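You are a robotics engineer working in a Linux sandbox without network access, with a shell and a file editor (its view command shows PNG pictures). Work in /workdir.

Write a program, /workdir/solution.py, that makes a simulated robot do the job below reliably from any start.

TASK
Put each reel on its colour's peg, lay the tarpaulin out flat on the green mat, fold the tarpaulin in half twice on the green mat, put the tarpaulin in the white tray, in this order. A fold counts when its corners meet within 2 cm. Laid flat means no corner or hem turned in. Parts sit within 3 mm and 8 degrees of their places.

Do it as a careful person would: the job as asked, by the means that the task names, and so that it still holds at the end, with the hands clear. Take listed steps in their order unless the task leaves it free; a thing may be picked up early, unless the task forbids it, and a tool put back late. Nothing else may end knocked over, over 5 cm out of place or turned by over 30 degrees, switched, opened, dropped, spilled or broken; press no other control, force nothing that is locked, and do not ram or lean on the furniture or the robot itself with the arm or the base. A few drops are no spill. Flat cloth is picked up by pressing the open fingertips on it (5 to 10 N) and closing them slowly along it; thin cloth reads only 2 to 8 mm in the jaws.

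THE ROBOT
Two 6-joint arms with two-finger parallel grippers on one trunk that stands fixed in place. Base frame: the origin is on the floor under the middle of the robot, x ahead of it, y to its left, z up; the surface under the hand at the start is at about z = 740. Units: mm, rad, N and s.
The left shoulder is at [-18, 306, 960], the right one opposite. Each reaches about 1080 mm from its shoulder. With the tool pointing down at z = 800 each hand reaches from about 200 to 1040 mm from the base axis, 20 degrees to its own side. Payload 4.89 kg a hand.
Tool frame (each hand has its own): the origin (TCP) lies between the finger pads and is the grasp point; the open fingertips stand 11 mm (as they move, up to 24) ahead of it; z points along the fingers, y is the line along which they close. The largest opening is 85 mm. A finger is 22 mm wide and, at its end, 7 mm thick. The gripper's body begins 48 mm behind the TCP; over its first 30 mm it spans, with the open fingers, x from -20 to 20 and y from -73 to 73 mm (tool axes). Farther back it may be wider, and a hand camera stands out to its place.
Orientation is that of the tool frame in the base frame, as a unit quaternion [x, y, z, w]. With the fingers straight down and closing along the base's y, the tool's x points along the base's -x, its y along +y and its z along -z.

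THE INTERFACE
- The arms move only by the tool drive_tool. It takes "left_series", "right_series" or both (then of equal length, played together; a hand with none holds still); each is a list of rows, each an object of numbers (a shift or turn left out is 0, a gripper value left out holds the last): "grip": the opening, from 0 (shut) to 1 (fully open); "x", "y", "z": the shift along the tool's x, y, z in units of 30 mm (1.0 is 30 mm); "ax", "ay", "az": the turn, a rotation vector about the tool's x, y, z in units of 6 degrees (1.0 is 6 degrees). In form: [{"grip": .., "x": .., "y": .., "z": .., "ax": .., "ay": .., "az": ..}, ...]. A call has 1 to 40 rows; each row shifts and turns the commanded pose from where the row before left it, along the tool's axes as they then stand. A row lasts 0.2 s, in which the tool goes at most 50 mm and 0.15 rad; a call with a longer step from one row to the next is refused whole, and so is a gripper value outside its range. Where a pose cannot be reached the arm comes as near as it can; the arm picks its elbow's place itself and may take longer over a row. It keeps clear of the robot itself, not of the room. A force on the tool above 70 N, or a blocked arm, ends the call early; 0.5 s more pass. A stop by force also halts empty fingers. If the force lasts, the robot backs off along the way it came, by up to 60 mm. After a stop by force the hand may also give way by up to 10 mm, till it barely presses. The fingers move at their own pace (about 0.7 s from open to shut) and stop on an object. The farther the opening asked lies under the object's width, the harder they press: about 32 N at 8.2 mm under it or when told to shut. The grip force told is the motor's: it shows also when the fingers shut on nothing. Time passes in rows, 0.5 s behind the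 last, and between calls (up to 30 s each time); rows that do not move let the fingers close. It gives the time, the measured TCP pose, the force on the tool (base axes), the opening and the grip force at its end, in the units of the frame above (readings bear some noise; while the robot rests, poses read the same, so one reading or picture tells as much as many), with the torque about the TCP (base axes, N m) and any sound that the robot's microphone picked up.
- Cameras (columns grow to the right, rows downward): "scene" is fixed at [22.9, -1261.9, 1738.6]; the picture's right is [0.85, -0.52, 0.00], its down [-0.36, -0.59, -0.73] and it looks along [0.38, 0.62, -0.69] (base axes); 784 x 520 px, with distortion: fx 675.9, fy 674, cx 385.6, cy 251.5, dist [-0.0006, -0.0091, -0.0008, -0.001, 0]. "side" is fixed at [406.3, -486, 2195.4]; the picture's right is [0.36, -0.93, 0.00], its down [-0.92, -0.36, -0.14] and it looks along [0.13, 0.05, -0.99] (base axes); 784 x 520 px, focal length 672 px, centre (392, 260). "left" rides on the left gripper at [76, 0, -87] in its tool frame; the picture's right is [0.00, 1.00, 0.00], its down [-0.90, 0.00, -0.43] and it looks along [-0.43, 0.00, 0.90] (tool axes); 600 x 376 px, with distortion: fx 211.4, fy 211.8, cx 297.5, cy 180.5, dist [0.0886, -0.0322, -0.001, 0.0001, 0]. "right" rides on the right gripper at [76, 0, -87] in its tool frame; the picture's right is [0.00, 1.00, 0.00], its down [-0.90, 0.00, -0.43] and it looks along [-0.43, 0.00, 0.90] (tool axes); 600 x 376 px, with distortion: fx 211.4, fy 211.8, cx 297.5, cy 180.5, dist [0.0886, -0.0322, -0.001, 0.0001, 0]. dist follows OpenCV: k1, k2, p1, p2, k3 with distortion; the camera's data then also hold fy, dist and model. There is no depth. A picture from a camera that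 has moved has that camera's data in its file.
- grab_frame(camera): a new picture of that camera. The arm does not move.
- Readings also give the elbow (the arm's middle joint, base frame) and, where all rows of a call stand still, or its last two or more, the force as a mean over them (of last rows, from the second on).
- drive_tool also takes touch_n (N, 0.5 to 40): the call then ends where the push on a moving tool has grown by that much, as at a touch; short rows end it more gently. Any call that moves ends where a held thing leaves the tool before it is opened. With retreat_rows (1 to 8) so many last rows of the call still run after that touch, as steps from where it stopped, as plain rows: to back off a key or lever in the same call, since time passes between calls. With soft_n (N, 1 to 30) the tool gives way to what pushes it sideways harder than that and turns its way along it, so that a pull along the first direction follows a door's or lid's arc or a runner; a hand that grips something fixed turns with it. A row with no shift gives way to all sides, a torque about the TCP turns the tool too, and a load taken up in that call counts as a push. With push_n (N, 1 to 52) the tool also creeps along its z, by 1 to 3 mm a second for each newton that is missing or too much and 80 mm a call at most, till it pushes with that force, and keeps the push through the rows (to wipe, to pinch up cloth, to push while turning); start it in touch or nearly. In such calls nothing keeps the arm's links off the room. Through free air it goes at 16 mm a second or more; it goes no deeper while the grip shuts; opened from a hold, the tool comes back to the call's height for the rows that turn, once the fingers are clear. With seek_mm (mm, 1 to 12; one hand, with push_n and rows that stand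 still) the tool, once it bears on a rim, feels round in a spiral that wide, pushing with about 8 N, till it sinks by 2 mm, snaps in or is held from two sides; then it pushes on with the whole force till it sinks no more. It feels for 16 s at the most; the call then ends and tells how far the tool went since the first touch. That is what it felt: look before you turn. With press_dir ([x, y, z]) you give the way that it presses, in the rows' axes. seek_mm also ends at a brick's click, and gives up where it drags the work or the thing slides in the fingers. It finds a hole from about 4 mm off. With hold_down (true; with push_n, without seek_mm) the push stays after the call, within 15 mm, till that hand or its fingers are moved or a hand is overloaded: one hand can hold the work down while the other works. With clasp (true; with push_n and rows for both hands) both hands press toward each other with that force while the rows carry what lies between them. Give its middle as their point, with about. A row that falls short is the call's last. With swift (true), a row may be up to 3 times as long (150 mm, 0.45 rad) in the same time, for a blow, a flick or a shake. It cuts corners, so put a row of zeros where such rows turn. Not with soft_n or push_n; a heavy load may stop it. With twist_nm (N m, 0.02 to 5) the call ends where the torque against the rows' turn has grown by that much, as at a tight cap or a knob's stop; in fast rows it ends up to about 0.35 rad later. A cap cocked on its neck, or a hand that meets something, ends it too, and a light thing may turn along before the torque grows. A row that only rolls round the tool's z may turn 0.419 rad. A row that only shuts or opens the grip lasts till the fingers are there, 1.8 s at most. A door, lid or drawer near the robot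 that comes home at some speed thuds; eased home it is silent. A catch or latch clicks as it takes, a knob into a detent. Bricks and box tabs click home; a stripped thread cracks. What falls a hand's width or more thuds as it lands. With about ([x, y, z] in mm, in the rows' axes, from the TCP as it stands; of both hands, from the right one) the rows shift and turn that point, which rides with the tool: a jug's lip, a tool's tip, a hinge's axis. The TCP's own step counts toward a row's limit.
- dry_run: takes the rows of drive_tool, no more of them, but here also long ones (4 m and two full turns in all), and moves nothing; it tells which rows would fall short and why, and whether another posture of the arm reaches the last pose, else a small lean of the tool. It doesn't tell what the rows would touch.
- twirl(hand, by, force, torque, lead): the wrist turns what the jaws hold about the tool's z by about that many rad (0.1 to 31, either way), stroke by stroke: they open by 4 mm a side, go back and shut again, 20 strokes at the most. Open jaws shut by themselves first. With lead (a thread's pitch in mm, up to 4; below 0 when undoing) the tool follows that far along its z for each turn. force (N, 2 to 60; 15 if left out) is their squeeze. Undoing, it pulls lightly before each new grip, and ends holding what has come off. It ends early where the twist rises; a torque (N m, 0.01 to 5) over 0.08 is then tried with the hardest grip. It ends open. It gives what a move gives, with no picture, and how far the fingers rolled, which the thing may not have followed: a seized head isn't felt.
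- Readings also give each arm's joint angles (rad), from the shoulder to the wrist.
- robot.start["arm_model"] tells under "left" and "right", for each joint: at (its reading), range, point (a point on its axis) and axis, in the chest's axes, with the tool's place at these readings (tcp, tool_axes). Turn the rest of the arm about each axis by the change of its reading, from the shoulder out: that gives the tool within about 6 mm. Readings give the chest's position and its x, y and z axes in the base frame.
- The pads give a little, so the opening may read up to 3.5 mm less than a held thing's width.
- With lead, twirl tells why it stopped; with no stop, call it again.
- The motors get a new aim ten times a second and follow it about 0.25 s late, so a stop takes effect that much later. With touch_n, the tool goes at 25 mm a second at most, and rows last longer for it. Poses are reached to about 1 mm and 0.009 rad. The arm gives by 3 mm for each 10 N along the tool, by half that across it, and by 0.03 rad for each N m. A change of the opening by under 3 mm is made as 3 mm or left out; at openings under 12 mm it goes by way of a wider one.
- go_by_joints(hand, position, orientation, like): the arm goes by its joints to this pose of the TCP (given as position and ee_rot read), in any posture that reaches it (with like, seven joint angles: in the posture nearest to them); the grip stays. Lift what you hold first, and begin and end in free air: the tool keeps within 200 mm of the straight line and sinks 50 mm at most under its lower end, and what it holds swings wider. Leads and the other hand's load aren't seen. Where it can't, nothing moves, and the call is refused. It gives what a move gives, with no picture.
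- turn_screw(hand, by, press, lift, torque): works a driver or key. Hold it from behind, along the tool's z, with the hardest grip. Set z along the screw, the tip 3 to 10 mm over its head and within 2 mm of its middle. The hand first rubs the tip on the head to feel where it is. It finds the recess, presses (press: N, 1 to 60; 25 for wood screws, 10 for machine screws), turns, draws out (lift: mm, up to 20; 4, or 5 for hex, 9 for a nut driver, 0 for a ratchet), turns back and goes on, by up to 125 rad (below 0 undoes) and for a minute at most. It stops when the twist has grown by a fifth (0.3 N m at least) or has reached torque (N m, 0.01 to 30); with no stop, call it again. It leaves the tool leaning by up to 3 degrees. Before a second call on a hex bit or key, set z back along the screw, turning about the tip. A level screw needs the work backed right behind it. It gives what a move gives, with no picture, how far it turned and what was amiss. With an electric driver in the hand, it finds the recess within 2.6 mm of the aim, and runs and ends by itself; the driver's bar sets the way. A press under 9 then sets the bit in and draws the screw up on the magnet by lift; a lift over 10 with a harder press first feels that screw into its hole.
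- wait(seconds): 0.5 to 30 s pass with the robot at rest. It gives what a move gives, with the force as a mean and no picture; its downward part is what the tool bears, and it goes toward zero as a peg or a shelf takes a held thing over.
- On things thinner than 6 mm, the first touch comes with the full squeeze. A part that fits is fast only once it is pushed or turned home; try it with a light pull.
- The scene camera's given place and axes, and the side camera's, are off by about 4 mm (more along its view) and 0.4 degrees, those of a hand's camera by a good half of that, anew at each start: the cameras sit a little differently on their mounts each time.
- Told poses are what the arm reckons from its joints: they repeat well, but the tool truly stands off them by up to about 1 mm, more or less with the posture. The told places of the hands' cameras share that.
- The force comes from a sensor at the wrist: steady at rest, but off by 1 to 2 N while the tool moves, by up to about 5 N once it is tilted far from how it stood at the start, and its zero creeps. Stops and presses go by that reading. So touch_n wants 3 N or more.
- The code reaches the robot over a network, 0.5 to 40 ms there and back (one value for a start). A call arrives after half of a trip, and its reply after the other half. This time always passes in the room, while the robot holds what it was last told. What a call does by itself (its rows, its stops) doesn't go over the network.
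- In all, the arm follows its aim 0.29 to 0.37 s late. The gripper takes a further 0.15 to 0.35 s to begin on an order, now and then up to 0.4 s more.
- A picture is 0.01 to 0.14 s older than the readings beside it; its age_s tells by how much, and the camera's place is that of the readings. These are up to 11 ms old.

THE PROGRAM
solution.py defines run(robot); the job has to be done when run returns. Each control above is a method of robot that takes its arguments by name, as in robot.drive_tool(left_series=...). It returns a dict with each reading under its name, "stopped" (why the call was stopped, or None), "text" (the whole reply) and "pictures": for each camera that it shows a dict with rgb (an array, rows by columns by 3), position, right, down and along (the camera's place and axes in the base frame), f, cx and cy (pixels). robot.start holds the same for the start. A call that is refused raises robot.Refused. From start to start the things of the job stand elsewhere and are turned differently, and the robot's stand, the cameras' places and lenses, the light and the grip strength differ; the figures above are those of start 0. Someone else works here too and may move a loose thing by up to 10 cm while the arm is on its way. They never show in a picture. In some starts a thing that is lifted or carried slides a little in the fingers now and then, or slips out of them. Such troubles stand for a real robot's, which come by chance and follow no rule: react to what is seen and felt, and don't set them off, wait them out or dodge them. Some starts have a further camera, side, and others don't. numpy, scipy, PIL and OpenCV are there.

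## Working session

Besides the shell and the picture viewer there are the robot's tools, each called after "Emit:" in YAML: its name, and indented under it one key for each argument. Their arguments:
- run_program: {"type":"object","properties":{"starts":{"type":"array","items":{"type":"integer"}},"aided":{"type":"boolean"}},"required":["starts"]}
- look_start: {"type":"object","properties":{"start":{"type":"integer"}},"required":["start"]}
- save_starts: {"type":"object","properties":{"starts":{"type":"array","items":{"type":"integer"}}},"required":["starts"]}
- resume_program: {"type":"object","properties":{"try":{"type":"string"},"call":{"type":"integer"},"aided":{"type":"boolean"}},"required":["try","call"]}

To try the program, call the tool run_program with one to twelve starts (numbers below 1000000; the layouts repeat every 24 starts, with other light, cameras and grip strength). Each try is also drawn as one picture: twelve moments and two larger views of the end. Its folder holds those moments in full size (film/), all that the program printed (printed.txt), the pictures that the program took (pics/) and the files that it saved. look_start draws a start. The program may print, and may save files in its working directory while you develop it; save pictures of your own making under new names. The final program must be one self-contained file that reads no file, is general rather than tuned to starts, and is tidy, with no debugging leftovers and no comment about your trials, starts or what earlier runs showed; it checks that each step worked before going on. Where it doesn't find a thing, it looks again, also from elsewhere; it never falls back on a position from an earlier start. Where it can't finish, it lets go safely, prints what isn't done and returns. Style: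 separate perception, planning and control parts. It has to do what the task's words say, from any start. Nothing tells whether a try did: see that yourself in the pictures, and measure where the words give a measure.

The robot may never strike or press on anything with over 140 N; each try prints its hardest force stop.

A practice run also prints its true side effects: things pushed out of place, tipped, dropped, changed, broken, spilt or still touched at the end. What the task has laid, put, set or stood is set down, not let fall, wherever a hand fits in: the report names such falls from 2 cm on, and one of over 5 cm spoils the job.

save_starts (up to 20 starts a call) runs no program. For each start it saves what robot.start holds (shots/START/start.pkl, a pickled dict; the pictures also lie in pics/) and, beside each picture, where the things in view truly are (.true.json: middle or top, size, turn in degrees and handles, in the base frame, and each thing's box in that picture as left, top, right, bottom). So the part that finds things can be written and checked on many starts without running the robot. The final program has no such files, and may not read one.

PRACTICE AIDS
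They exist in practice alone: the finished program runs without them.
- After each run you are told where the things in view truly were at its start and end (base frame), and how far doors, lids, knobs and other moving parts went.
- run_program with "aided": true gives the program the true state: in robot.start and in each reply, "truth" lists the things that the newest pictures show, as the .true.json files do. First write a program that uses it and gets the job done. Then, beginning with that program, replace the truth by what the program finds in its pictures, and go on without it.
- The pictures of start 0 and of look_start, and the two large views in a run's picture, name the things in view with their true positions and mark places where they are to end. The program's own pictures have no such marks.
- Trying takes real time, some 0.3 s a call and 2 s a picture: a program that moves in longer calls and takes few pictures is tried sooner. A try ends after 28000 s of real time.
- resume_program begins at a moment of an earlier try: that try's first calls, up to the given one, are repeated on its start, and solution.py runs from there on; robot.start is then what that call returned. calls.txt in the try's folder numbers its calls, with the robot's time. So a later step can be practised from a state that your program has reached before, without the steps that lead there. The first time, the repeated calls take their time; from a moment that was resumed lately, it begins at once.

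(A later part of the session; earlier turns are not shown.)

```bash
cd /workdir; for s in 960 984; do echo == $s; grep -v "dry\|^  #\|PRESS" runs/054_start$s/log.txt | sed -n '/^SHEET 0/,$p' | cut -c1-330; done
```

```text
== 960
SHEET 0 [[ 624.7 -422.1] -44.4 [272.4 363.9]] exp [[ 627.9 -420.1] -45.0 [270. 360.]] [[404, -457], [595, -650], [846, -388], [655, -193]]
TARP f0 [[598, -645, 743], [844, -386, 743], [656, -196, 744], [408, -457, 743]] top 746.0 open 1.0 {} MAX 0
SLIDE {'right': (array([ 594.1, -599.3]), array([ 590.4, -609.5]))} [[ 622.3 -432.6] -44.9 [272.4 363.9]]
SHEET 0 [[ 622.5 -430. ] -44.7 [272.8 365.1]] exp [[ 622.3 -432.6] -44.9 [272.4 363.9]] [[402, -464], [590, -659], [844, -397], [654, -200]]
TARP f0 [[595, -655, 743], [842, -395, 743], [654, -204, 744], [406, -464, 743]] top 746.0 open 1.0 {} MAX 0
PINCH True {'left': (array([ 525.7, -334.9]), -44, array([ 1., -1.]), 2.5, array([ 2.2, -2.2,  2. ])), 'right': (array([ 706.3, -512.3]), -44, array([0., 0.]), 2.5, array([0.7, 0.3, 0.6]))} dir 45.5 [-94.5 125. ]
TAUT 3.0 [ 3.3 -2.9 -0.6] [-2.4  1.8 -0.2]
TENT 0 seen [[-7.5, -2.9], [-5.1, 15.3]] true [[-19.6, -147.6, 1.0], [-12.7, 139.5, 1.0], [255.2, 144.5, 2.0], [248.3, -142.6, 1.0]] span 255.5 open [2.5, 2.5]
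SHEET 1 [[ 653.9 -389.9] 45.7 [184.1 282.8]] exp [[ 654.4 -384.6] 45.5 [182.5 277.1]] [[690, -559], [817, -422], [616, -223], [493, -356]]
TARP f1 [[692, -557, 743], [692, -542, 744], [501, -355, 743], [503, -365, 745]] top 756.0 open 0.52 {'01': [0, -15, -1], '23': [-2, 10, -2]} MAX 15.0
SHIFT [-9.1  9.4 -0. ] [-0.7 -0.7 -0. ]
SLIDE {'right': (array([ 602.8, -340. ]), array([ 578.8, -259.7]))} [[ 627.9 -311.5] -46.5 [282.8 184.1]]
SHEET 1 [[ 628.8 -314.3] -46.5 [280.6 184.2]] exp [[ 627.9 -311.5] -46.5 [282.8 184.1]] [[472, -275], [656, -484], [790, -352], [597, -146]]
TARP f1 [[659, -481, 743], [659, -467, 744], [478, -272, 733], [479, -280, 741]] top 753.0 open 0.52 {'01': [0, -14, -1], '23': [-1, 8, -8]} MAX 14.0
HOLD True {'left': array([69.9, -0. ,  1. ]), 'right': array([-69.9,  -0. ,  -1. ])} open [2.8, 2.5]
OFFS -1 [15.5 13.1] other [-21.4   2.8] flap 23.5 lean 0.3
OFFS -1 [-0.6  2.1] other [-24.3  -6.8] flap 23.5 lean 0.3
SHEET 2 [[ 635.7 -328.6] -43.5 [147.7 187.2]] exp [[ 637.3 -318.2] -48.8 [141.4 184.1]] [[513, -351], [626, -438], [756, -317], [648, -208]]
TARP f2 [[615, -433, 743], [613, -420, 743], [631, -432, 748], [628, -435, 743]] top 764.0 open 0.28 {'01': [2, -13, 0], '02': [-16, -1, -5], '03': [-13, 2, 0], '12': [-18, 12, -5], '13': [-15, 15, 0], '23': [3, 3, 5]} MAX 22.2
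SLIDE {'right': (array([ 632.9, -325.9]), array([ 582.7, -255.9]))} [[ 585.4 -258.6] -44.9 [147.7 187.2]]
SHEET 2 [[ 587.1 -258.3] -45.4 [145.1 180.1]] exp [[ 585.4 -258.6] -44.9 [147.7 187.2]] [[470, -272], [573, -368], [706, -249], [600, -145]]
TARP f2 [[562, -363, 743], [560, -350, 743], [578, -361, 748], [574, -365, 743]] top 755.0 open 0.27 {'01': [2, -13, 0], '02': [-16, -2, -5], '03': [-12, 2, 0], '12': [-18, 11, -5], '13': [-14, 15, 0], '23': [4, 4, 5]} MAX 21.7
HOLD True {'right': array([-71.1,  -0. ,   1. ])} open [85.2, 4.7]
SHEET 2 [[ 430.9 -712.1] -62.2 [187.5 147.5]] exp [[ 429.8 -705. ] -44.7 [220. 178.]] [[326, -665], [409, -834], [533, -759], [455, -590]]
TARP f2 [[529, -762, 746], [513, -759, 746], [529, -751, 753], [531, -752, 746]] top 765.0 open 0.28 {'01': [16, -3, 0], '02': [0, -11, -7], '03': [-2, -10, 0], '12': [-16, -8, -7], '13': [-18, -7, 0], '23': [-2, 1, 7]} MAX 19.3
PRINT Done.
END 03:47:15 301.5
== 984
SHEET 0 [[ 611.8 -420.4] -45.0 [269.9 361.2]] exp [[ 623.4 -417.1] -45.0 [270. 360.]] [[392, -453], [580, -646], [832, -389], [644, -194]]
TARP f0 [[586, -647, 743], [835, -391, 743], [650, -198, 744], [398, -455, 743]] top 746.0 open 1.0 {} MAX 0
SLIDE {'right': (array([ 683.2, -491.8]), array([ 691.1, -500.7]))} [[ 619.9 -429.1] -45.2 [269.9 361.2]]
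SHEET 0 [[ 616.6 -427.3] -45.0 [270.8 360.6]] exp [[ 619.9 -429.1] -45.2 [269.9 361.2]] [[398, -459], [584, -654], [837, -396], [647, -200]]
TARP f0 [[591, -654, 743], [842, -397, 743], [653, -206, 744], [405, -462, 743]] top 747.0 open 1.0 {} MAX 0
PINCH True {'left': (array([ 521.9, -333.5]), -45, array([ 1., -1.]), 6.3, array([ 1.1, -2. ,  0.6])), 'right': (array([ 700.2, -510.1]), 135, array([ 0., -0.]), 2.3, array([ 0.4, -0.4,  0.3]))} dir 45.3 [-94.1 123.2]
TAUT 3.0 [ 2.6 -2.8 -0.2] [-2.2  2.2 -0.2]
TENT 0 seen [[-7.4, -3.2], [-5.3, 10.4]] true [[-24.0, -148.3, 1.0], [-20.0, 138.8, 1.0], [249.4, 145.2, 2.0], [243.2, -144.0, 1.0]] span 254.9 open [2.3, 2.3]
SHEET 1 [[ 651.3 -396.6] 45.9 [183.6 279.1]] exp [[ 649.1 -383.4] 45.3 [180.3 275. ]] [[687, -563], [813, -427], [614, -231], [491, -365]]
TARP f1 [[692, -564, 743], [693, -551, 744], [501, -364, 743], [503, -373, 745]] top 756.0 open 0.52 {'01': [-1, -13, -1], '23': [-2, 9, -2]} MAX 13.1
SHIFT [-8.   8.3 -0. ] [-0.7 -0.7 -0. ]
SLIDE {'right': (array([ 601.4, -348.2]), array([ 575.8, -256.7]))} [[ 624.1 -306.7] -46.0 [279.1 183.6]]
SHEET 1 [[ 625.6 -310.5] -45.6 [276.1 181.5]] exp [[ 624.1 -306.7] -46.0 [279.1 183.6]] [[470, -275], [655, -477], [785, -345], [592, -145]]
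TARP f1 [[661, -478, 743], [662, -465, 743], [478, -273, 732], [478, -280, 740]] top 753.0 open 0.52 {'01': [-1, -13, 0], '23': [0, 7, -8]} MAX 13.0
HOLD True {'left': array([68.8, -0. ,  1. ]), 'right': array([-68.8,  -0. ,  -1. ])} open [2.7, 2.7]
OFFS -1 [ 5.  -4.4] other [-3.1 -7.9] flap 22.8 lean 0.3
OFFS -1 [10.1 -7.1] other [-3.9 -6.3] flap 22.8 lean 0.3
OFFS -1 [-0.5 -7. ] other [-14.3  -5.2] flap 22.8 lean 0.3
SHEET 2 [[ 619.3 -318.1] -48.5 [138.6 190.1]] exp [[ 619.7 -324.3] -47.7 [139.5 181.4]] [[506, -327], [591, -436], [739, -304], [641, -205]]
TARP f2 [[596, -439, 743], [604, -423, 743], [580, -248, 741], [612, -421, 751]] top 778.0 open 0.28 {'01': [-8, -16, 0], '03': [-16, -18, -8], '13': [-8, -2, -8]} MAX 25.4
SLIDE {'right': (array([ 619.3, -318.1]), array([ 575.3, -256.4]))} [[ 575.3 -256.4] -45.0 [138.6 190.1]]
SHEET 2 [[ 577.3 -260.2] -45.2 [136.5 185.8]] exp [[ 575.3 -256.4] -45.0 [138.6 190.1]] [[468, -276], [555, -376], [695, -241], [591, -147]]
TARP f2 [[560, -380, 743], [568, -364, 743], [533, -184, 734], [574, -360, 751]] top 774.0 open 0.27 {'01': [-8, -16, 0], '03': [-14, -20, -8], '13': [-6, -4, -8]} MAX 25.7
SLIDE {'right': (array([ 576.6, -259.4]), array([ 575.9, -255.7]))} [[ 575.9 -255.7] -44.6 [138.6 185.6]]
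SHEET 2 [[ 576.6 -257.1] -43.4 [135.  185.7]] exp [[ 575.9 -255.7] -44.6 [138.6 185.6]] [[470, -277], [557, -373], [694, -234], [586, -144]]
TARP f2 [[562, -377, 743], [569, -361, 743], [531, -182, 730], [576, -357, 751]] top 774.0 open 0.28 {'01': [-7, -16, 0], '03': [-14, -20, -8], '13': [-7, -4, -8]} MAX 25.7
HOLD True {'right': array([-68.,  -0.,   1.])} open [85.3, 4.4]
SHEET 2 [[ 435.7 -710.7] -66.7 [180.9 141.9]] exp [[ 424.6 -703.1] -44.9 [220. 178.]] [[335, -657], [406, -819], [538, -768], [464, -598]]
TARP f2 [[538, -770, 746], [529, -760, 748], [352, -725, 746], [528, -755, 760]] top 776.0 open 0.28 {'01': [9, -10, -2], '03': [10, -15, -14], '13': [1, -5, -12]} MAX 22.8
PRINT Done.
END 03:49:35 327.3
```

```bash
cd /workdir; grep -v "dry" runs/054_start984/log.txt | sed -n '/^HOLD True .*left/,/^SHEET 2/p' | cut -c1-230; ls runs/054_start984/pics | tail -22; cat dev/mont.py
```

```text
HOLD True {'left': array([68.8, -0. ,  1. ]), 'right': array([-68.8,  -0. ,  -1. ])} open [2.7, 2.7]
  #128 t236.1 r653 14 rows {} ('l', [587.3, -172.6, 885.3], [-0.6, -0.7, 0.3], 2.7) ('r', [488.1, -269.0, 885.4], [0.8, 1.0, -0.7], 2.7) 
  #129 t239.4 r679 13 rows {} ('l', [699.4, -293.3, 777.0], [0.2, -0.5, 1.3], 2.7) ('r', [597.5, -386.1, 777.2], [0.5, -0.3, 2.8], 2.7) 
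  #130 grab right
  #131 grab left
OFFS -1 [ 5.  -4.4] other [-3.1 -7.9] flap 22.8 lean 0.3
  #132 t242.9 r708 13 rows {} ('l', [587.0, -173.2, 886.8], [-0.3, -0.5, 0.3], 2.7) ('r', [488.1, -269.2, 885.8], [1.1, -0.4, 0.2], 2.3) 
  #133 t246.2 r733 13 rows {} ('l', [699.0, -297.2, 777.4], [0.3, -0.2, 0.9], 2.7) ('r', [597.3, -390.7, 777.5], [0.8, 0.0, 2.1], 2.3) 
  #134 grab right
  #135 grab left
OFFS -1 [10.1 -7.1] other [-3.9 -6.3] flap 22.8 lean 0.3
  #136 t249.5 r759 13 rows {} ('l', [587.8, -175.6, 891.0], [-0.3, -0.8, 0.3], 2.7) ('r', [488.6, -272.0, 890.1], [0.9, 0.1, 0.0], 2.3) 
  #137 t252.8 r782 13 rows {} ('l', [699.4, -304.4, 777.3], [0.1, 0.1, 1.6], 2.7) ('r', [599.3, -397.2, 777.9], [0.5, 0.5, 2.2], 2.3) 
  #138 grab right
  #139 grab left
OFFS -1 [-0.5 -7. ] other [-14.3  -5.2] flap 22.8 lean 0.3
  #140 t256.2 r810 13 rows {} ('l', [586.1, -176.7, 888.6], [0.4, -0.8, 0.3], 2.7) ('r', [487.5, -272.3, 889.4], [1.3, -0.3, -0.9], 2.1) 
  #141 t259.5 r834 13 rows {} ('l', [697.8, -307.3, 778.3], [0.0, 0.0, 1.1], 2.7) ('r', [595.9, -400.4, 777.7], [1.4, -1.0, 1.3], 0.8) 
  #142 t260.8 r846 26 rows {} ('l', [669.1, -272.8, 820.3], [0.6, -0.8, 0.2], 2.7) ('r', [566.9, -366.7, 820.1], [0.9, -0.6, 0.0], 0.8) STOP stopped in row 4 (right hand): the held thing left the tool; the commanded pose is now th
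  #143 t262.1 r853 1 rows {} ('l', [669.0, -272.7, 820.4], [0.8, -0.5, 0.6], 19.5) ('r', [566.9, -366.6, 820.2], [0.4, -0.7, 0.2], 19.5) 
  #144 t263.9 r859 6 rows {} ('l', [656.9, -260.4, 888.4], [0.6, -0.2, 0.4], 19.5) ('r', [555.5, -354.1, 887.7], [0.3, -0.7, -0.8], 19.5) 
  #145 t267.7 r865 15 rows {} ('l', [331.0, 112.6, 1039.3], [0.6, -0.1, 0.7], 85.3) 
  #146 t270.8 r869 12 rows {} ('r', [639.3, -343.9, 910.2], [0.4, -0.1, 0.1], 85.3) 
  #147 grab right
SHEET 2 [[ 619.3 -318.1] -48.5 [138.6 190.1]] exp [[ 619.7 -324.3] -47.7 [139.5 181.4]] [[506, -327], [591, -436], [739, -304], [641, -205]]
163_right.json
163_right.png
164_left.json
164_left.png
168_right.json
168_right.png
169_left.json
169_left.png
172_right.json
172_right.png
173_left.json
173_left.png
182_right.json
182_right.png
185_right.json
185_right.png
192_right.json
192_right.png
201_right.json
201_right.png
214_right.json
214_right.png
#!/usr/bin/env python3
import sys,glob,os,cv2,numpy as np
# mont.py run cols width idx... (indices into the sorted picture list, negative from the end)
d=glob.glob(f'/workdir/runs/{sys.argv[1]}*')[0]; cols=int(sys.argv[2]); w=int(sys.argv[3])
fs=sorted(glob.glob(d+'/pics/*.png'),key=lambda f:int(os.path.basename(f).split('_')[0]))
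ims=[]
for i in sys.argv[4:]:
    f=next((g for g in fs if int(os.path.basename(g).split('_')[0])==int(i[1:])),None) if i[0]=='n' else fs[int(i)]; im=cv2.imread(f)
    if os.environ.get('C'): x,y,a,b=map(int,os.environ['C'].split(',')); im=im[y:b,x:a]
    h=ims[0].shape[0] if ims else int(w*im.shape[0]/im.shape[1])
    im=cv2.resize(im,(w,h),interpolation=cv2.INTER_CUBIC); cv2.putText(im,os.path.basename(f)[:-4],(4,14),0,0.45,(0,0,255),1); ims.append(im)
while len(ims)%cols: ims.append(ims[0]*0)
cv2.imwrite('/workdir/dev/o.jpg',np.vstack([np.hstack(ims[i:i+cols]) for i in range(0,len(ims),cols)]),[1,90])
```

```bash
cd /workdir; python3 dev/mont.py 054_start984 3 600 n163 n168 n172 n164 n169 n173
```

```text
(no output)
```

View /workdir/dev/o.jpg

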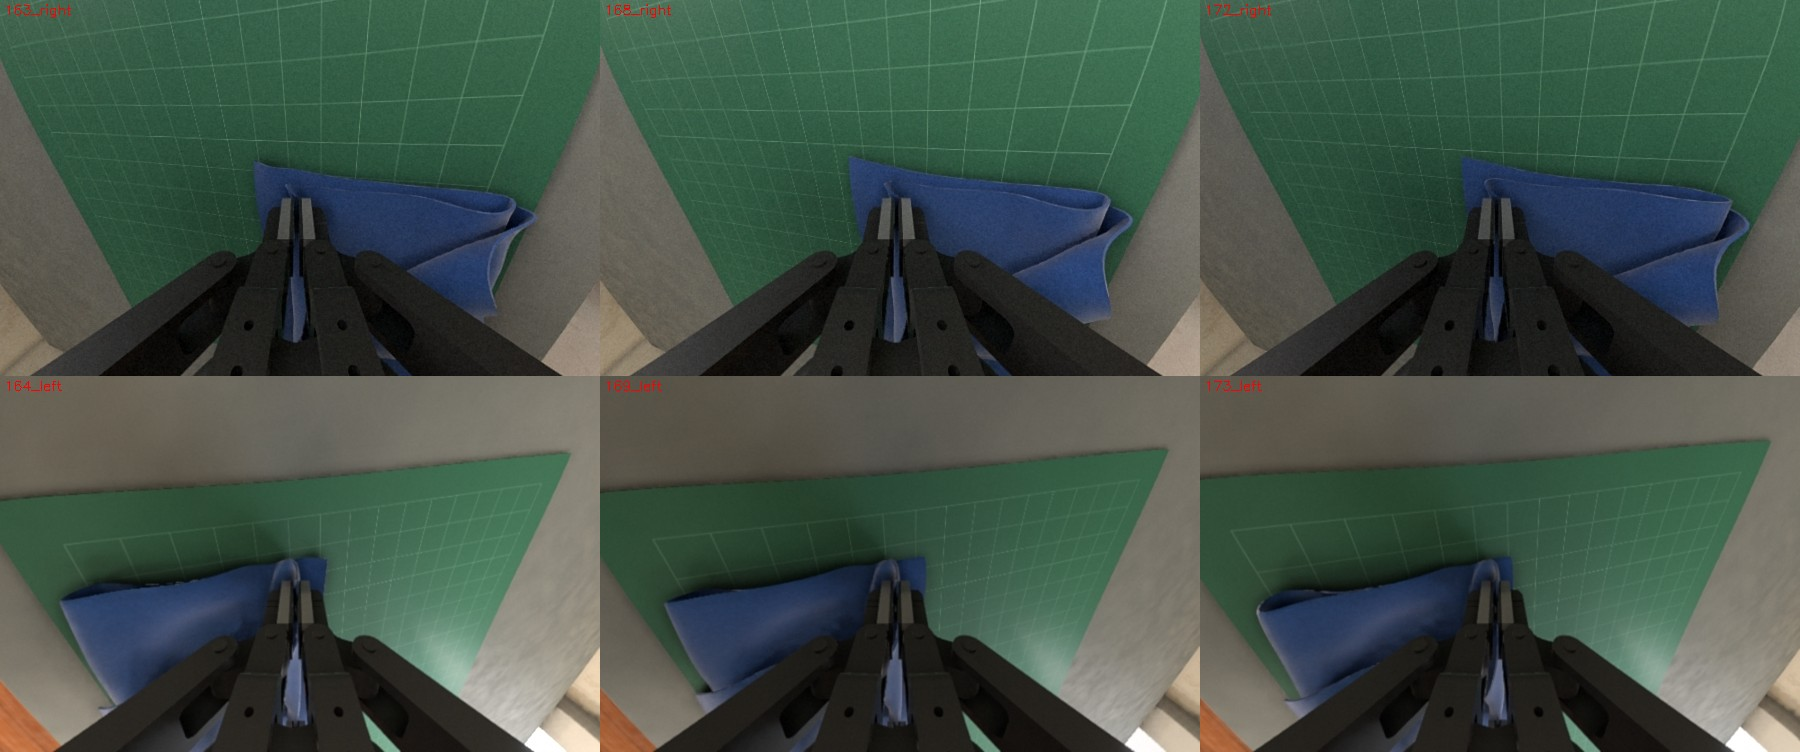

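```bash
cd /workdir; for s in 960 984; do echo == $s; grep "SURVEY" runs/054_start$s/log.txt | cut -c1-150; grep -v "dry" runs/054_start$s/log.txt | grep -B9 -m1 "^HOLD" | cut -c1-230; done; for r in 046_start984 046_start960 043_start960; do echo == $r;  grep -v "dry" runs/$r/log.txt | grep -B9 -A8 -m1 "^HOLD" | cut -c1-230; done; python3 dev/mont.py 054_start984 2 900 -7 -8 -9 -10; ls runs/054_start984/pics/*.png | tail -16 | tr '\n' ' '
```

```text
== 960
SURVEY mat [[ 632.2 -441.3] -45.0 [330. 410.]] limit 429 bay [[ 427.4 -705.7] -45.0 [240. 198.]] tray [[ 400.5 -678.8] -45.0 [330. 210.]] {'red': arra
  #127 t219.9 r521 3 rows {} ('r', [579.3, -259.8, 824.6], [0.9, -0.7, -1.2], 42.8) 
  #128 t222.3 r525 9 rows {} ('r', [626.6, -310.5, 1070.7], [-0.6, 0.0, -0.3], 85.2) 
  #129 grab right
SHEET 1 [[ 628.8 -314.3] -46.5 [280.6 184.2]] exp [[ 627.9 -311.5] -46.5 [282.8 184.1]] [[472, -275], [656, -484], [790, -352], [597, -146]]
TARP f1 [[659, -481, 743], [659, -467, 744], [478, -272, 733], [479, -280, 741]] top 753.0 open 0.52 {'01': [0, -14, -1], '23': [-1, 8, -8]} MAX 14.0
  #130 t226.4 r532 15 rows {} ('l', [581.8, -158.3, 841.1], [-0.4, 1.8, -0.4], 85.2) ('r', [483.5, -256.5, 841.2], [0.6, -0.1, -0.3], 85.2) 
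  #131 t229.0 r537 10 rows {} ('l', [611.6, -189.1, 740.9], [0.1, 1.4, -0.4], 85.2) ('r', [513.0, -287.7, 739.8], [0.1, 0.7, -0.8], 85.2) 
  #132 t230.9 r543 6 rows {} ('l', [613.0, -190.3, 777.4], [-0.1, 1.3, -1.0], 85.2) ('r', [514.2, -289.4, 776.7], [0.0, -0.6, -0.7], 85.2) 
  #133 t233.9 r562 12 rows {} ('l', [584.4, -162.1, 764.5], [0.8, 0.6, 2.6], 2.8) ('r', [486.0, -260.1, 766.0], [1.8, -1.1, 4.9], 2.5) 
HOLD True {'left': array([69.9, -0. ,  1. ]), 'right': array([-69.9,  -0. ,  -1. ])} open [2.8, 2.5]
== 984
SURVEY mat [[ 627.7 -438.3] -45.0 [330. 410.]] limit 427 bay [[ 424.6 -702.4] -44.9 [240. 198.]] tray [[ 397.7 -675.6] -44.9 [330. 210.]] {'green': ar
  #121 t218.4 r577 3 rows {} ('r', [575.7, -257.0, 824.9], [0.5, 0.1, -0.6], 42.0) 
  #122 t220.9 r580 9 rows {} ('r', [623.2, -305.1, 1065.0], [0.5, -0.3, -0.2], 85.3) 
  #123 grab right
SHEET 1 [[ 625.6 -310.5] -45.6 [276.1 181.5]] exp [[ 624.1 -306.7] -46.0 [279.1 183.6]] [[470, -275], [655, -477], [785, -345], [592, -145]]
TARP f1 [[661, -478, 743], [662, -465, 743], [478, -273, 732], [478, -280, 740]] top 753.0 open 0.52 {'01': [-1, -13, 0], '23': [0, 7, -8]} MAX 13.0
  #124 t225.0 r589 15 rows {} ('l', [577.5, -156.9, 841.4], [1.0, -0.6, 1.0], 84.8) ('r', [479.3, -256.8, 840.7], [1.4, -1.3, 0.5], 85.3) 
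  #125 t227.7 r592 10 rows {} ('l', [606.8, -187.9, 741.2], [0.6, -0.6, 0.5], 84.8) ('r', [510.0, -285.4, 740.5], [2.1, -1.4, 0.1], 85.3) 
  #126 t229.5 r599 6 rows {} ('l', [608.6, -188.9, 776.9], [1.1, -1.1, 0.5], 84.8) ('r', [511.2, -286.9, 776.4], [1.5, -1.8, 0.7], 85.3) 
  #127 t232.6 r619 12 rows {} ('l', [578.4, -160.4, 764.1], [0.2, -1.0, 1.9], 2.7) ('r', [482.4, -258.4, 764.2], [1.9, -1.3, 1.7], 2.7) 
HOLD True {'left': array([68.8, -0. ,  1. ]), 'right': array([-68.8,  -0. ,  -1. ])} open [2.7, 2.7]
== 046_start984
  #126 t228.7 r457 3 rows {} ('r', [574.7, -256.5, 825.5], [0.6, -0.3, 0.2], 42.4) 
  #127 t231.2 r460 9 rows {} ('r', [622.1, -305.3, 1067.7], [0.7, -0.2, 0.6], 85.3) 
  #128 grab right
SHEET 1 [[ 623.3 -311.1] -46.7 [275.2 180.8]] exp [[ 623.2 -306.8] -46.8 [279.7 182.5]] [[469, -273], [650, -478], [781, -349], [593, -145]]
TARP f1 [[655, -479, 743], [656, -466, 743], [477, -272, 730], [477, -278, 739]] top 753.0 open 0.51 {'01': [-1, -13, 0], '23': [0, 6, -9]} MAX 13.0
  #129 t235.5 r468 15 rows {} ('l', [575.2, -156.0, 839.2], [0.9, -0.5, 0.7], 85.3) ('r', [478.0, -254.8, 841.5], [1.1, -1.6, 1.2], 85.3) 
  #130 t238.2 r471 10 rows {} ('l', [606.7, -187.4, 741.0], [0.6, -0.3, 0.5], 85.3) ('r', [509.7, -283.6, 741.0], [1.2, -0.8, 0.7], 85.3) 
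  #131 t240.1 r477 6 rows {} ('l', [607.4, -188.0, 776.7], [1.3, -0.6, 0.4], 85.3) ('r', [510.9, -285.9, 776.4], [0.7, -2.3, 0.4], 85.3) 
  #132 t243.2 r490 12 rows {} ('l', [579.4, -160.2, 763.3], [0.7, -1.0, 1.0], 2.7) ('r', [482.4, -256.5, 764.2], [1.8, -1.6, 0.9], 0.0) 
HOLD False {'left': array([68.5, -0. ,  1. ]), 'right': array([-68.5,  -0. ,  -1. ])} open [2.7, 0.0]
PRINT The fingers did not hold the whole hem.
  #133 t246.3 r502 12 rows {} ('l', [607.6, -188.2, 777.3], [1.1, -0.4, 0.9], 85.3) ('r', [511.8, -286.0, 776.2], [1.0, -2.2, 0.0], 85.3) 
  #134 t249.6 r511 13 rows {} ('l', [576.4, -157.3, 841.1], [0.7, -0.8, 0.6], 85.3) ('r', [479.3, -253.8, 840.8], [1.3, -1.3, 0.2], 85.3) 
  #135 t252.7 r514 12 rows {} ('l', [333.5, 114.8, 1039.2], [-0.1, 0.0, 0.9], 85.3) 
  #136 t256.3 r519 15 rows {} ('r', [619.8, -306.2, 1068.2], [0.3, -0.6, -0.8], 85.3) 
  #137 grab right
SHEET 1 [[ 623.7 -308.3] -45.9 [271. 179.]] exp [[ 621.8 -309.4] -46.8 [279.6 180.7]] [[472, -272], [650, -473], [781, -342], [590, -146]]
TARP f1 [[655, -475, 743], [657, -462, 743], [478, -272, 722], [476, -276, 735]] top 753.0 open 0.52 {'01': [-2, -13, 0], '23': [2, 4, -13]} MAX 13.7
== 046_start960
== 043_start960
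  #122 t213.3 r616 6 rows {'push_n': 5.0} ('r', [576.8, -261.2, 766.1], [1.6, -2.3, 4.6], 42.8) 
  #123 t214.5 r620 3 rows {} ('r', [576.1, -261.5, 825.3], [-0.3, -0.8, -0.1], 42.8) 
  #124 t217.0 r623 9 rows {} ('r', [621.5, -311.8, 1072.8], [0.1, -0.4, -0.3], 85.2) 
  #125 grab right
SHEET 1 [[ 624.7 -315.8] -47.9 [277.1 182.9]] exp [[ 623.9 -313.4] -47.7 [281.5 186.2]] [[472, -275], [646, -484], [785, -357], [596, -147]]
  #126 t221.1 r631 15 rows {} ('l', [579.8, -159.0, 841.0], [0.3, 2.2, -0.5], 85.2) ('r', [482.2, -257.4, 840.9], [1.1, 0.3, -0.4], 85.2) 
  #127 t223.7 r635 10 rows {} ('l', [610.3, -189.5, 741.0], [-0.3, 1.8, -0.6], 85.2) ('r', [513.2, -286.1, 740.7], [0.5, -0.3, -1.4], 85.2) 
  #128 t225.6 r644 6 rows {} ('l', [612.1, -190.8, 777.2], [-0.3, 1.6, -0.9], 85.2) ('r', [514.7, -288.2, 776.7], [0.0, 0.0, -0.7], 85.2) 
  #129 t228.6 r667 12 rows {} ('l', [583.0, -162.6, 765.8], [2.1, 0.4, 3.6], 2.8) ('r', [485.9, -259.2, 763.7], [-0.3, 0.3, 1.9], 2.5) 
HOLD True {'left': array([68.8, -0. ,  1. ]), 'right': array([-68.8,  -0. ,  -1. ])} open [2.8, 2.5]
  #130 t232.1 r700 14 rows {} ('l', [589.6, -178.8, 884.5], [0.0, 0.5, -0.5], 2.5) ('r', [489.1, -272.6, 887.0], [-0.3, -0.7, -0.1], 2.5) 
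  #131 t235.3 r732 13 rows {} ('l', [697.4, -310.1, 777.4], [-0.1, 1.9, 2.3], 2.5) ('r', [589.7, -395.6, 776.8], [0.5, -0.3, 1.3], 2.5) 
  #132 grab right
  #133 grab left
OFFS -1 [8.2 4.3] other [-23.6   3.2] flap 24.9 lean 0.3
  #134 t238.6 r774 13 rows {} ('l', [590.3, -178.9, 889.6], [0.7, -0.1, 0.1], 2.5) ('r', [490.3, -272.4, 889.0], [0.9, -0.9, -0.3], 2.5) 
  #135 t241.9 r809 13 rows {} ('l', [703.6, -311.9, 777.0], [-0.2, 1.1, 1.6], 2.5) ('r', [596.2, -398.1, 777.6], [0.4, -0.6, 0.3], 2.5) 
  #136 grab right
runs/054_start984/pics/134_left.png runs/054_start984/pics/135_right.png runs/054_start984/pics/144_right.png runs/054_start984/pics/146_right.png runs/054_start984/pics/154_right.png runs/054_start984/pics/163_right.png runs/054_start984/pics/164_left.png runs/054_start984/pics/168_right.png runs/054_start984/pics/169_left.png runs/054_start984/pics/172_right.png runs/054_start984/pics/173_left.png runs/054_start984/pics/182_right.png runs/054_start984/pics/185_right.png runs/054_start984/pics/192_right.png runs/054_start984/pics/201_right.png runs/054_start984/pics/214_right.png 
```

```bash
cd /workdir; for r in 054_start960 054_start984 046_start984 043_start960 054_start972; do echo == $r; grep "CALIB" runs/$r/log.txt | cut -c1-250; head -24 runs/$r/log.txt | grep -c grab; done; cat dev/src/b_perception.py
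```

```text
== 054_start960
CALIB left [-0.4  0.1 -5.1  0.  -3.6  1.1] {'black': array([ 263. , -642.2]), 'green': array([ 297.5, -607.5]), 'yellow': array([ 332. , -572.8]), 'red': array([ 366.4, -538.3])}
CALIB right None {'black': array([ 263. , -642.2]), 'green': array([ 297.5, -607.5]), 'yellow': array([ 332. , -572.8]), 'red': array([ 366.4, -538.3])}
CALIB right None {'black': array([ 259.9, -642.7]), 'green': array([ 294.6, -607.9]), 'yellow': array([ 329.6, -572.9]), 'red': array([ 364.5, -538.2])}
8
== 054_start984
CALIB left [ 0.9 -1.4  1.8 -0.3 -4.8  3.9] {'black': array([ 263.8, -643.4]), 'green': array([ 298.3, -608.2]), 'yellow': array([ 332.8, -573.2]), 'red': array([ 367.4, -538.2])}
CALIB right None {'black': array([ 263.8, -643.4]), 'green': array([ 298.3, -608.2]), 'yellow': array([ 332.8, -573.2]), 'red': array([ 367.4, -538.2])}
CALIB right None {'black': array([ 257.1, -639.5]), 'green': array([ 291.8, -604.8]), 'yellow': array([ 326.4, -570. ]), 'red': array([ 361.1, -535.2])}
8
== 046_start984
CALIB left [ 1.5 -1.5  2.5  0.8 -0.7  1.8] {'black': array([ 263.5, -643.3]), 'green': array([ 298. , -608.4]), 'yellow': array([ 332.6, -573.5]), 'red': array([ 367.3, -538.7])}
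CALIB right None {'black': array([ 263.5, -643.3]), 'green': array([ 298. , -608.4]), 'yellow': array([ 332.6, -573.5]), 'red': array([ 367.3, -538.7])}
CALIB right None {'black': array([ 257.2, -639.7]), 'green': array([ 291.7, -604.9]), 'yellow': array([ 326.3, -570. ]), 'red': array([ 361. , -535.2])}
9
== 043_start960
CALIB left [-0.1 -0.1 -5.4  0.4 -2.8  0.8] {'black': array([ 262.8, -642.4]), 'green': array([ 297.4, -607.7]), 'yellow': array([ 331.9, -573.1]), 'red': array([ 366.5, -538.5])}
CALIB right None {'black': array([ 262.8, -642.4]), 'green': array([ 297.4, -607.7]), 'yellow': array([ 331.9, -573.1]), 'red': array([ 366.5, -538.5])}
CALIB right None {'black': array([ 259.8, -642.6]), 'green': array([ 294.7, -607.8]), 'yellow': array([ 329.5, -573. ]), 'red': array([ 364.2, -538.2])}
9
== 054_start972
CALIB right [-0.6 -1.5 -5.9 -1.8  2.6 -0.5] {'black': array([ 591.7, -169.1]), 'green': array([ 591.7, -120.2]), 'yellow': array([591.7, -71.2]), 'red': array([591.7, -22.1])}
CALIB left [-0.4  0.6  4.5  0.5  1.  -0.7] {'black': array([ 588.8, -170.2]), 'green': array([ 588.6, -120.9]), 'yellow': array([588.5, -71.6]), 'red': array([588.5, -22.3])}
9
# ======================================================================
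# Perception
# ======================================================================

Blob = namedtuple('Blob', 'centre area outline')
Tray = namedtuple('Tray', 'outline bay')
Sheet = namedtuple('Sheet', 'rect corners outline')


def greenness(rgb):
    return (rgb[..., 1] - np.maximum(rgb[..., 0], rgb[..., 2])) / rgb.max(-1)


class View:
    """One picture with the geometry of its camera."""

    def __init__(self, camera, picture):
        self.rgb = np.asarray(picture['rgb'], np.float32) / 255
        self.position = np.array(picture['position'], float)
        self.axes = np.array([picture['right'], picture['down'], picture['along']], float)
        self.matrix = np.array([[picture['f'], 0, picture['cx']],
                                [0, picture.get('fy', picture['f']), picture['cy']],
                                [0, 0, 1]], float)
        self.distortion = np.array(picture.get('dist', np.zeros(5)), float)
        self.finger_slope = 0.12 if camera in HANDS else math.inf
        coarse = cv2.resize(self.rgb, None, fx=0.25, fy=0.25, interpolation=cv2.INTER_AREA) + 1e-3
        mat = coarse[greenness(coarse) > 0.12]
        self.mat_brightness = float(np.percentile(mat[:, 1], 65)) if len(mat) > 400 else 0.31
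        self.mat_greenness = float(np.median(greenness(mat))) if len(mat) > 400 else 0.28

    def remounted(self, mount):
        """This view with its camera shifted (mm) and turned (mrad) along its own axes."""
        view = copy.copy(self)
        view.position = self.position + mount[:3] @ self.axes
        view.axes = turn(mount[3:] / 1000) @ self.axes
        return view

    def past_fingertips(self):
        """This view, for things that are known to show between or beside the fingers."""
        view = copy.copy(self)
        view.finger_slope = 0.5
        return view

    def project(self, points):
        """Pixels of the points, and whether each is in the picture and clear of the fingers."""
        local = (points - self.position) @ self.axes.T
        depth = np.maximum(local[..., 2], 1e-3)
        x, y = np.clip(local[..., 0] / depth, -2, 2), np.clip(local[..., 1] / depth, -2, 2)
        k1, k2, p1, p2, k3 = self.distortion
        r2 = x * x + y * y
        radial = 1 + r2 * (k1 + r2 * (k2 + r2 * k3))
        bent = np.stack([x * radial + 2 * p1 * x * y + p2 * (r2 + 2 * x * x),
                         y * radial + 2 * p2 * x * y + p1 * (r2 + 2 * y * y)], -1)
        pixels = bent * self.matrix.diagonal()[:2] + self.matrix[:2, 2]
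        inside = np.all((pixels > 1) & (pixels < np.array(self.rgb.shape[1::-1]) - 2), -1)
        return pixels, inside & (r2 < 2.4) & (y < self.finger_slope)

    def sample(self, points):
        """Colours at a grid of points, and whether each point is seen."""
        pixels, seen = self.project(points)
        colours = cv2.remap(self.rgb, np.float32(pixels), None, cv2.INTER_CUBIC)
        return np.clip(colours, 1e-3, 1), seen

    def on_plane(self, pixels, z):
        flat = cv2.undistortPointsIter(np.float64(pixels).reshape(-1, 1, 2), self.matrix, self.distortion,
                                       None, None, (cv2.TERM_CRITERIA_COUNT, 20, 0)).reshape(-1, 2)
        rays = np.column_stack([flat, np.ones(len(flat))]) @ self.axes
        return self.position + rays * ((z - self.position[2]) / rays[:, 2])[:, None]


class TopView:
    """A view laid out on a level plane, in cells of step mm."""

    def __init__(self, view, area, z, step=1.0):
        a, b = (np.arange(-half, half, step) for half in area.size / 2)
        self.area, self.z, self.step, self.eye = area, z, step, view.position
        self.mat_greenness = view.mat_greenness
        self.points = area.at(a[:, None, None], b[None, :, None], z)
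        colours, self.seen = view.sample(self.points)
        self.rgb = cv2.GaussianBlur(colours, (0, 0), 0.8) / view.mat_brightness

    def mask(self, colour):
        red, green, blue = np.moveaxis(self.rgb, -1, 0)
        bright = self.rgb.max(-1)
        saturation = 1 - self.rgb.min(-1) / bright
        if colour == 'green':
            found = (greenness(self.rgb) > 0.12) & (green - red > 0.27 * bright) & (bright > 0.3)
        elif colour == 'vivid green':
            found = (greenness(self.rgb) > self.mat_greenness + 0.1) & (bright > 0.45)
        elif colour == 'blue':
            found = (blue - green > 0.11 * bright) & (blue - red > np.where(bright < 2.2, 0.2, 0.42) * bright)
        elif colour == 'red':
            found = red - np.maximum(green, blue) > 0.5 * bright
        elif colour == 'yellow':
            found = (np.minimum(red, green) - blue > 0.42 * bright) & (red > 0.85 * green)
        elif colour == 'deep black':
            found = (bright < 0.48) & ((saturation < 0.33) | (bright < 0.2))
        else:
            found = (bright < 0.68) & (saturation < 0.33)
        return found & self.seen

    def columns(self, columns):
        """The cells in which upright cylinders, each (place, radius, top), show."""
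        covered = np.zeros(self.seen.shape, np.uint8)
        for place, radius, top in columns:
            for z in np.arange(TRAY_FLOOR_Z, top + 1, 2.0):
                scale = (self.eye[2] - self.z) / (self.eye[2] - z)
                cell = (self.area.local(self.eye + scale * (place - self.eye)) + self.area.size / 2) / self.step
                cv2.circle(covered, (round(cell[1]), round(cell[0])), round(radius * scale / self.step), 1, -1)
        return covered > 0

    def blobs(self, mask, least_area, gap=3.0, speck=3.0):
        """The patches of mask, largest first, with gaps closed and specks removed."""
        mask = np.uint8(mask)
        for operation, size in ((cv2.MORPH_CLOSE, gap), (cv2.MORPH_OPEN, speck)):
            mask = cv2.morphologyEx(mask, operation, self._disc(size))
        found = []
        for contour in cv2.findContours(mask, cv2.RETR_EXTERNAL, cv2.CHAIN_APPROX_NONE)[0]:
            if cv2.contourArea(contour) * self.step ** 2 < least_area:
                continue
            inside = cv2.drawContours(np.zeros_like(mask), [contour], 0, 1, -1) > 0
            found.append(Blob(centre=self.points[inside].mean(0), area=inside.sum() * self.step ** 2,
                              outline=self.points[contour[:, 0, 1], contour[:, 0, 0]]))
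        return sorted(found, key=lambda blob: -blob.area)

    def _disc(self, diameter):
        cells = 2 * int(diameter / self.step / 2) + 1
        return cv2.getStructuringElement(cv2.MORPH_ELLIPSE, (cells, cells))


def find_mat(views):
    """The mat, with v pointing to the end at which the tarpaulin lies, and the tarpaulin's middle."""
    tops = [TopView(view, Rect((600, 0), 0.0, (1400, 2200)), MAT_Z, 3.0) for view in views]
    green = tops[0].blobs(np.any([top.mask('green') for top in tops], 0), 50000, gap=15, speck=30)
    blue = tops[0].blobs(np.any([top.mask('blue') for top in tops], 0), 15000, speck=15)
    if not green or not blue:
        return None
    seen = Rect.around(green[0].outline)
    tarp = min(blue, key=lambda blob: apart(blob.centre, seen.centre) / blob.area).centre
    seen = seen.facing(-left_of(tarp - seen.centre))
    a, b = seen.local(green[0].outline).T
    near, far = (np.median(a[side * a > seen.size[0] / 2 - 25]) for side in (-1, 1))
    end = np.median(b[b < 25 - seen.size[1] / 2])
    return Rect(seen.at((near + far) / 2, end + MAT_SIZE[1] / 2), seen.angle, MAT_SIZE), tarp


def shades(colour):
    """The masks in which a thing of this colour may stand out from the mat or from a shadow."""
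    return {'green': ('vivid green', 'green'), 'black': ('black', 'deep black')}.get(colour, (colour,))


def round_patches(view, area, colour, z, ignored=()):
    """Patches of this colour, apart from the ignored columns, that have about the size of a reel or a peg's disc."""
    top = TopView(view, area, z, 1.5)
    masks = [top.mask(shade) & ~top.columns(ignored) for shade in shades(colour)]
    patches = [patch for speck in (8, 19) for mask in masks
               for patch in top.blobs(mask, 220 if ignored else 350, gap=7, speck=speck)]
    return [patch for patch in patches if patch.area < 2400 and Rect.around(patch.outline).size.max() < 75]


def find_pegs(view, area):
    """Rough places of the pegs: round patches, one of each colour, that make an even row."""
    patches = [[patch.centre for patch in round_patches(view, area, colour, TRAY_FLOOR_Z + 4)] for colour in COLOURS]

    def unevenness(places):
        places = np.array(places)
        along = places @ np.linalg.svd(places - places.mean(0))[2][0]
        steps = np.diff(places[np.argsort(along)], axis=0)
        return np.linalg.norm(steps - steps.mean(0), axis=1).max() + abs(length(steps.mean(0)) - TRAY_SIZE[1] / 4.25)

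    row = min(itertools.product(*patches), key=unevenness, default=None)
    return dict(zip(COLOURS, row)) if row and unevenness(row) < 15 else None


def peg_columns(peg, margin):
    return [(peg, DISC_RADIUS + margin, TRAY_FLOOR_Z), (peg, PEG_RADIUS + margin, PEG_TOP_Z)]


def find_reel(view, area, colour, pegs, vain_places):
    """Rough place of the reel of this colour, if it is seen off its peg and off the places looked at in vain."""
    patches = round_patches(view, area, colour, MAT_Z + REEL_HEIGHT / 2, peg_columns(pegs[colour], 5))
    patches = [patch for patch in patches if all(apart(patch.centre, place) > 25 for place in vain_places)]
    best = max(patches, key=lambda patch: patch.area ** 1.5 / Rect.around(patch.outline).size.max() ** 2, default=None)
    return None if best is None else best.centre


def find_fallen_reel(view, guess, colour, pegs, seated):
    """The square that a reel on its side shows from above, or None; pegs may hide a part of it."""
    top = TopView(view, Rect(guess, 0.0, (110, 110)), MAT_Z + REEL_RADIUS + 4)
    hidden = top.columns(peg_columns(pegs[colour], 1.5) + [(peg, PEG_RADIUS, PEG_TOP_Z) for peg in pegs.values()]
                         + [(pegs[name], REEL_RADIUS, TRAY_FLOOR_Z + REEL_HEIGHT) for name in seated])
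    cells = np.stack(np.meshgrid(*[np.arange(-28.0, 29)] * 2, [0.0], indexing='ij'), -1)[:, :, 0]
    fits = []
    for shade, angle in itertools.product(shades(colour), np.radians(np.arange(0, 90, 3))):
        own = cv2.morphologyEx(np.uint8(top.mask(shade)), cv2.MORPH_CLOSE, np.ones((5, 5))) * 2.0 - 1
        outside = np.abs(Rect((0, 0), angle, (0, 0)).local(cells)).max(-1) - (REEL_RADIUS + REEL_HEIGHT / 2) / 2
        square = np.clip(-outside, -1, 1) * (outside < 4)
        votes = np.where(hidden, 0.0, own)
        score = (cv2.filter2D(votes, -1, np.maximum(square, 0))
                 + cv2.filter2D(np.maximum(votes, 0), -1, 2 * np.minimum(square, 0)))
        best = np.unravel_index(score.argmax(), score.shape)
        fits.append((score[best], top.points[best], angle))
    score, centre, angle = max(fits, key=lambda fit: fit[0])
    return Rect(centre, angle, (2 * REEL_RADIUS,) * 2) if score > 170 else None


def find_circle(view, guess, radius):
    """Centre and rim pixels of a level circle that lies within a few mm of guess, or None."""
    angles = np.linspace(0, 2 * math.pi, 72, endpoint=False)
    spokes = np.array([heading(angle) for angle in angles])
    centre = guess
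    for slack in (6.0, 2.5):
        radii = np.arange(radius - slack, radius + slack, 0.1)
        points = centre + spokes[:, None] * radii[None, :, None]
        colours, seen = view.sample(points)
        edges = np.linalg.norm(gaussian_filter1d(colours, 6, axis=1, order=1, mode='nearest'), axis=-1)
        rim = points[np.arange(len(angles)), edges.argmax(1)][seen.all(1)]
        if len(rim) < 50:
            return None
        fit = least_squares(lambda c, rim=rim: np.linalg.norm(rim[:, :2] - c[:2], axis=1) - c[2],
                            [*centre[:2], radius], loss='cauchy', f_scale=0.3)
        centre = at_height(fit.x, guess[2])
    on_rim = abs(fit.fun) < 0.7
    if on_rim.sum() < 42 or abs(fit.x[2] - radius) > 1.3:
        return None
    return centre, view.project(rim[on_rim])[0]


def find_round_top(view, guess, colour, radius, reach):
    """Like find_circle, for a round face of this colour within reach of guess."""
    patches = round_patches(view, Rect(guess, 0.0, (2 * reach + 60,) * 2), colour, guess[2])
    circles = (find_circle(view, patch.centre, radius) for patch in patches if apart(patch.centre, guess) < reach)
    return max(filter(None, circles), key=lambda circle: len(circle[1]), default=None)


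def find_near_reel(view, guess, colour, pegs, seated):
    """The square that a reel right under the camera covers, or None, and whether the reel stands upright."""
    top = find_round_top(view, guess, colour, REEL_RADIUS, 20)
    if not top or apart(top[0], pegs[colour]) < 12:
        square = find_fallen_reel(view, guess, colour, pegs, seated)
        top = square and find_circle(view, at_height(square.centre, guess[2] + 1), REEL_RADIUS)
        if not top:
            return square, False
    return Rect(top[0], 0.0, (2 * REEL_RADIUS,) * 2), True


def fit_mount(sightings):
    """The camera's error on its mount that makes views of the same discs agree, and the discs' places.

    Each sighting is (view, colour, rough centre, rim pixels). Returns None if they are too few or disagree.
    """
    if len({id(sighting[0]) for sighting in sightings}) < 3:
        return None
    rough = {colour: centre[:2] for _, colour, centre, _ in sightings}
    colours = list(rough)

    def misfit(x):
        centres = dict(zip(colours, x[7:].reshape(-1, 2)))
        rims = [np.linalg.norm(view.remounted(x[:6]).on_plane(pixels, TRAY_FLOOR_Z)[:, :2] - centres[colour], axis=1)
                - x[6] for view, colour, _, pixels in sightings]
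        return np.concatenate(rims + [x[:3] / 2, x[3:6] / 4])

    x = least_squares(misfit, np.concatenate([np.zeros(6), [DISC_RADIUS], *rough.values()])).x
    if np.std(misfit(x)) > 0.8:
        return None
    return x[:6], {colour: at_height(centre, TRAY_FLOOR_Z) for colour, centre in zip(colours, x[7:].reshape(-1, 2))}


def reel_is_seated(view, peg, colour):
    """Whether, seen from aslant, the reel shows beyond its disc just as far as a seated one does."""
    away = unit(at_height(peg - view.position, 0.0))
    slope = apart(peg, view.position) / (view.position[2] - TRAY_FLOOR_Z - REEL_HEIGHT)
    far_side = Rect(peg + away * (REEL_RADIUS - 4), bearing(away), (4, 12))
    on_reel, beyond = (TopView(view.past_fingertips(), far_side, TRAY_FLOOR_Z + height).mask(colour).mean()
                       for height in (REEL_HEIGHT, REEL_HEIGHT + 14 / slope))
    return on_reel > 0.5 > beyond


def find_tray(view, pegs):
    """The tray, which extends from the row of pegs to the side that is white."""
    places = np.array([at_height(place, 0.0) for place in pegs.values()])
    middle = places.mean(0)
    row = np.linalg.svd(places - middle)[2][0]

    def whiteness(way):
        top = TopView(view, Rect(middle + 100 * way, bearing(way), (80, 140)), TRAY_FLOOR_Z, 4.0)
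        return np.median(top.rgb[top.seen].min(-1)) if top.seen.any() else 0.0

    way = max((left_of(row), -left_of(row)), key=whiteness)
    if whiteness(way) < 1.55:
        return None
    return Tray(Rect(middle + PEGS_TO_TRAY * way, bearing(way), TRAY_SIZE),
                Rect(middle + PEGS_TO_BAY * way, bearing(way), BAY_SIZE))


def find_table_edge(view, mat, side):
    """The frame on the table's front edge, level with the mat's middle and with u pointing inward; or None."""
    top = TopView(view, Rect(mat.at(-mat.size[0] / 2 - 55, side), mat.angle, (80, 460)), TABLE_Z)
    clear = (top.seen & ~top.mask('blue') & ~top.mask('green')).all(0)
    steps = np.linalg.norm(gaussian_filter1d(top.rgb, 1.0, axis=0, order=1), axis=-1)
    points = top.points[steps.argmax(0), np.arange(len(clear))][clear]
    if len(points) < 60:
        return None
    depth, along = mat.local(points).T
    fit = least_squares(lambda line: np.append(line[0] + line[1] * (along - side) - depth, 300 * line[1]),
                        [np.median(depth), 0], loss='cauchy')
    if np.mean(abs(fit.fun) < 1.5) < 0.6:
        return None
    return Rect(mat.at(fit.x[0] - fit.x[1] * side, 0), mat.angle - fit.x[1], (0, 0))


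def corner_of(outline, outward):
    """Where the two edges meet that form the outline's corner in the direction outward."""
    reach = outline @ outward
    tip = outline[reach > reach.max() - 1].mean(0)
    offsets = outline - tip
    near = abs(np.linalg.norm(offsets, axis=1) - 20) < 14
    edges = [outline[near & (side * offsets @ left_of(outward) > 0), :2] for side in (-1, 1)]
    if min(map(len, edges)) < 8:
        return tip
    normals = [np.linalg.svd(edge - edge.mean(0))[2][1] for edge in edges]
    meeting = np.linalg.lstsq(normals, [normal @ edge.mean(0) for normal, edge in zip(normals, edges)], rcond=None)[0]
    return at_height(meeting, tip[2]) if apart(meeting, tip) < 7 else tip


def find_sheet(view, expected, z):
    """The tarpaulin near the expected rectangle, with its axes named as those of that rectangle."""
    top = TopView(view, expected.grown(170), z)
    patches = top.blobs(top.mask('blue'), 6000, gap=5, speck=0)
    if not patches:
        return None
    outline = patches[0].outline
    rect = Rect.around(outline).facing(expected.u)
    corners = np.array([corner_of(outline, heading(rect.angle + (2 * k - 3) * math.pi / 4)) for k in range(4)])
    return sheet_with(corners, outline)


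def sheet_with(corners, outline):
    along_u = (corners[1] + corners[2] - corners[0] - corners[3]) / 2
    along_v = (corners[2] + corners[3] - corners[0] - corners[1]) / 2
    rect = Rect(corners.mean(0), bearing(along_u - left_of(along_v)), (length(along_u), length(along_v)))
    return Sheet(rect, corners, outline)


def straightened(sheet, lengths):
    """The sheet as it would lie if its near hem did not droop, with the right and the left side of these lengths."""
    corners = sheet.corners.copy()
    for near, far, side in zip((0, 3), (1, 2), lengths):
        corners[near] = corners[far] + unit(corners[near] - corners[far]) * side
    return sheet_with(corners, sheet.outline)


def sheet_facing(sheet, direction):
    """The same sheet, with its axes and corners renamed so that u is nearest to direction."""
    rect = sheet.rect.facing(direction)
    quarters = round((rect.angle - sheet.rect.angle) / (math.pi / 2))
    return sheet._replace(rect=rect, corners=np.roll(sheet.corners, -quarters, axis=0))


def find_corner(view, guess, outward):
    """The corner of the tarpaulin that lies near guess beside the shut fingers, or None."""
    top = TopView(view.past_fingertips(), Rect(guess, 0.0, (130, 130)), guess[2], 0.7)
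    patches = top.blobs(top.mask('blue'), 500, gap=3, speck=0)
    corner = corner_of(patches[0].outline, outward) if patches else None
    return corner if patches and apart(corner, guess) < 45 else None
```

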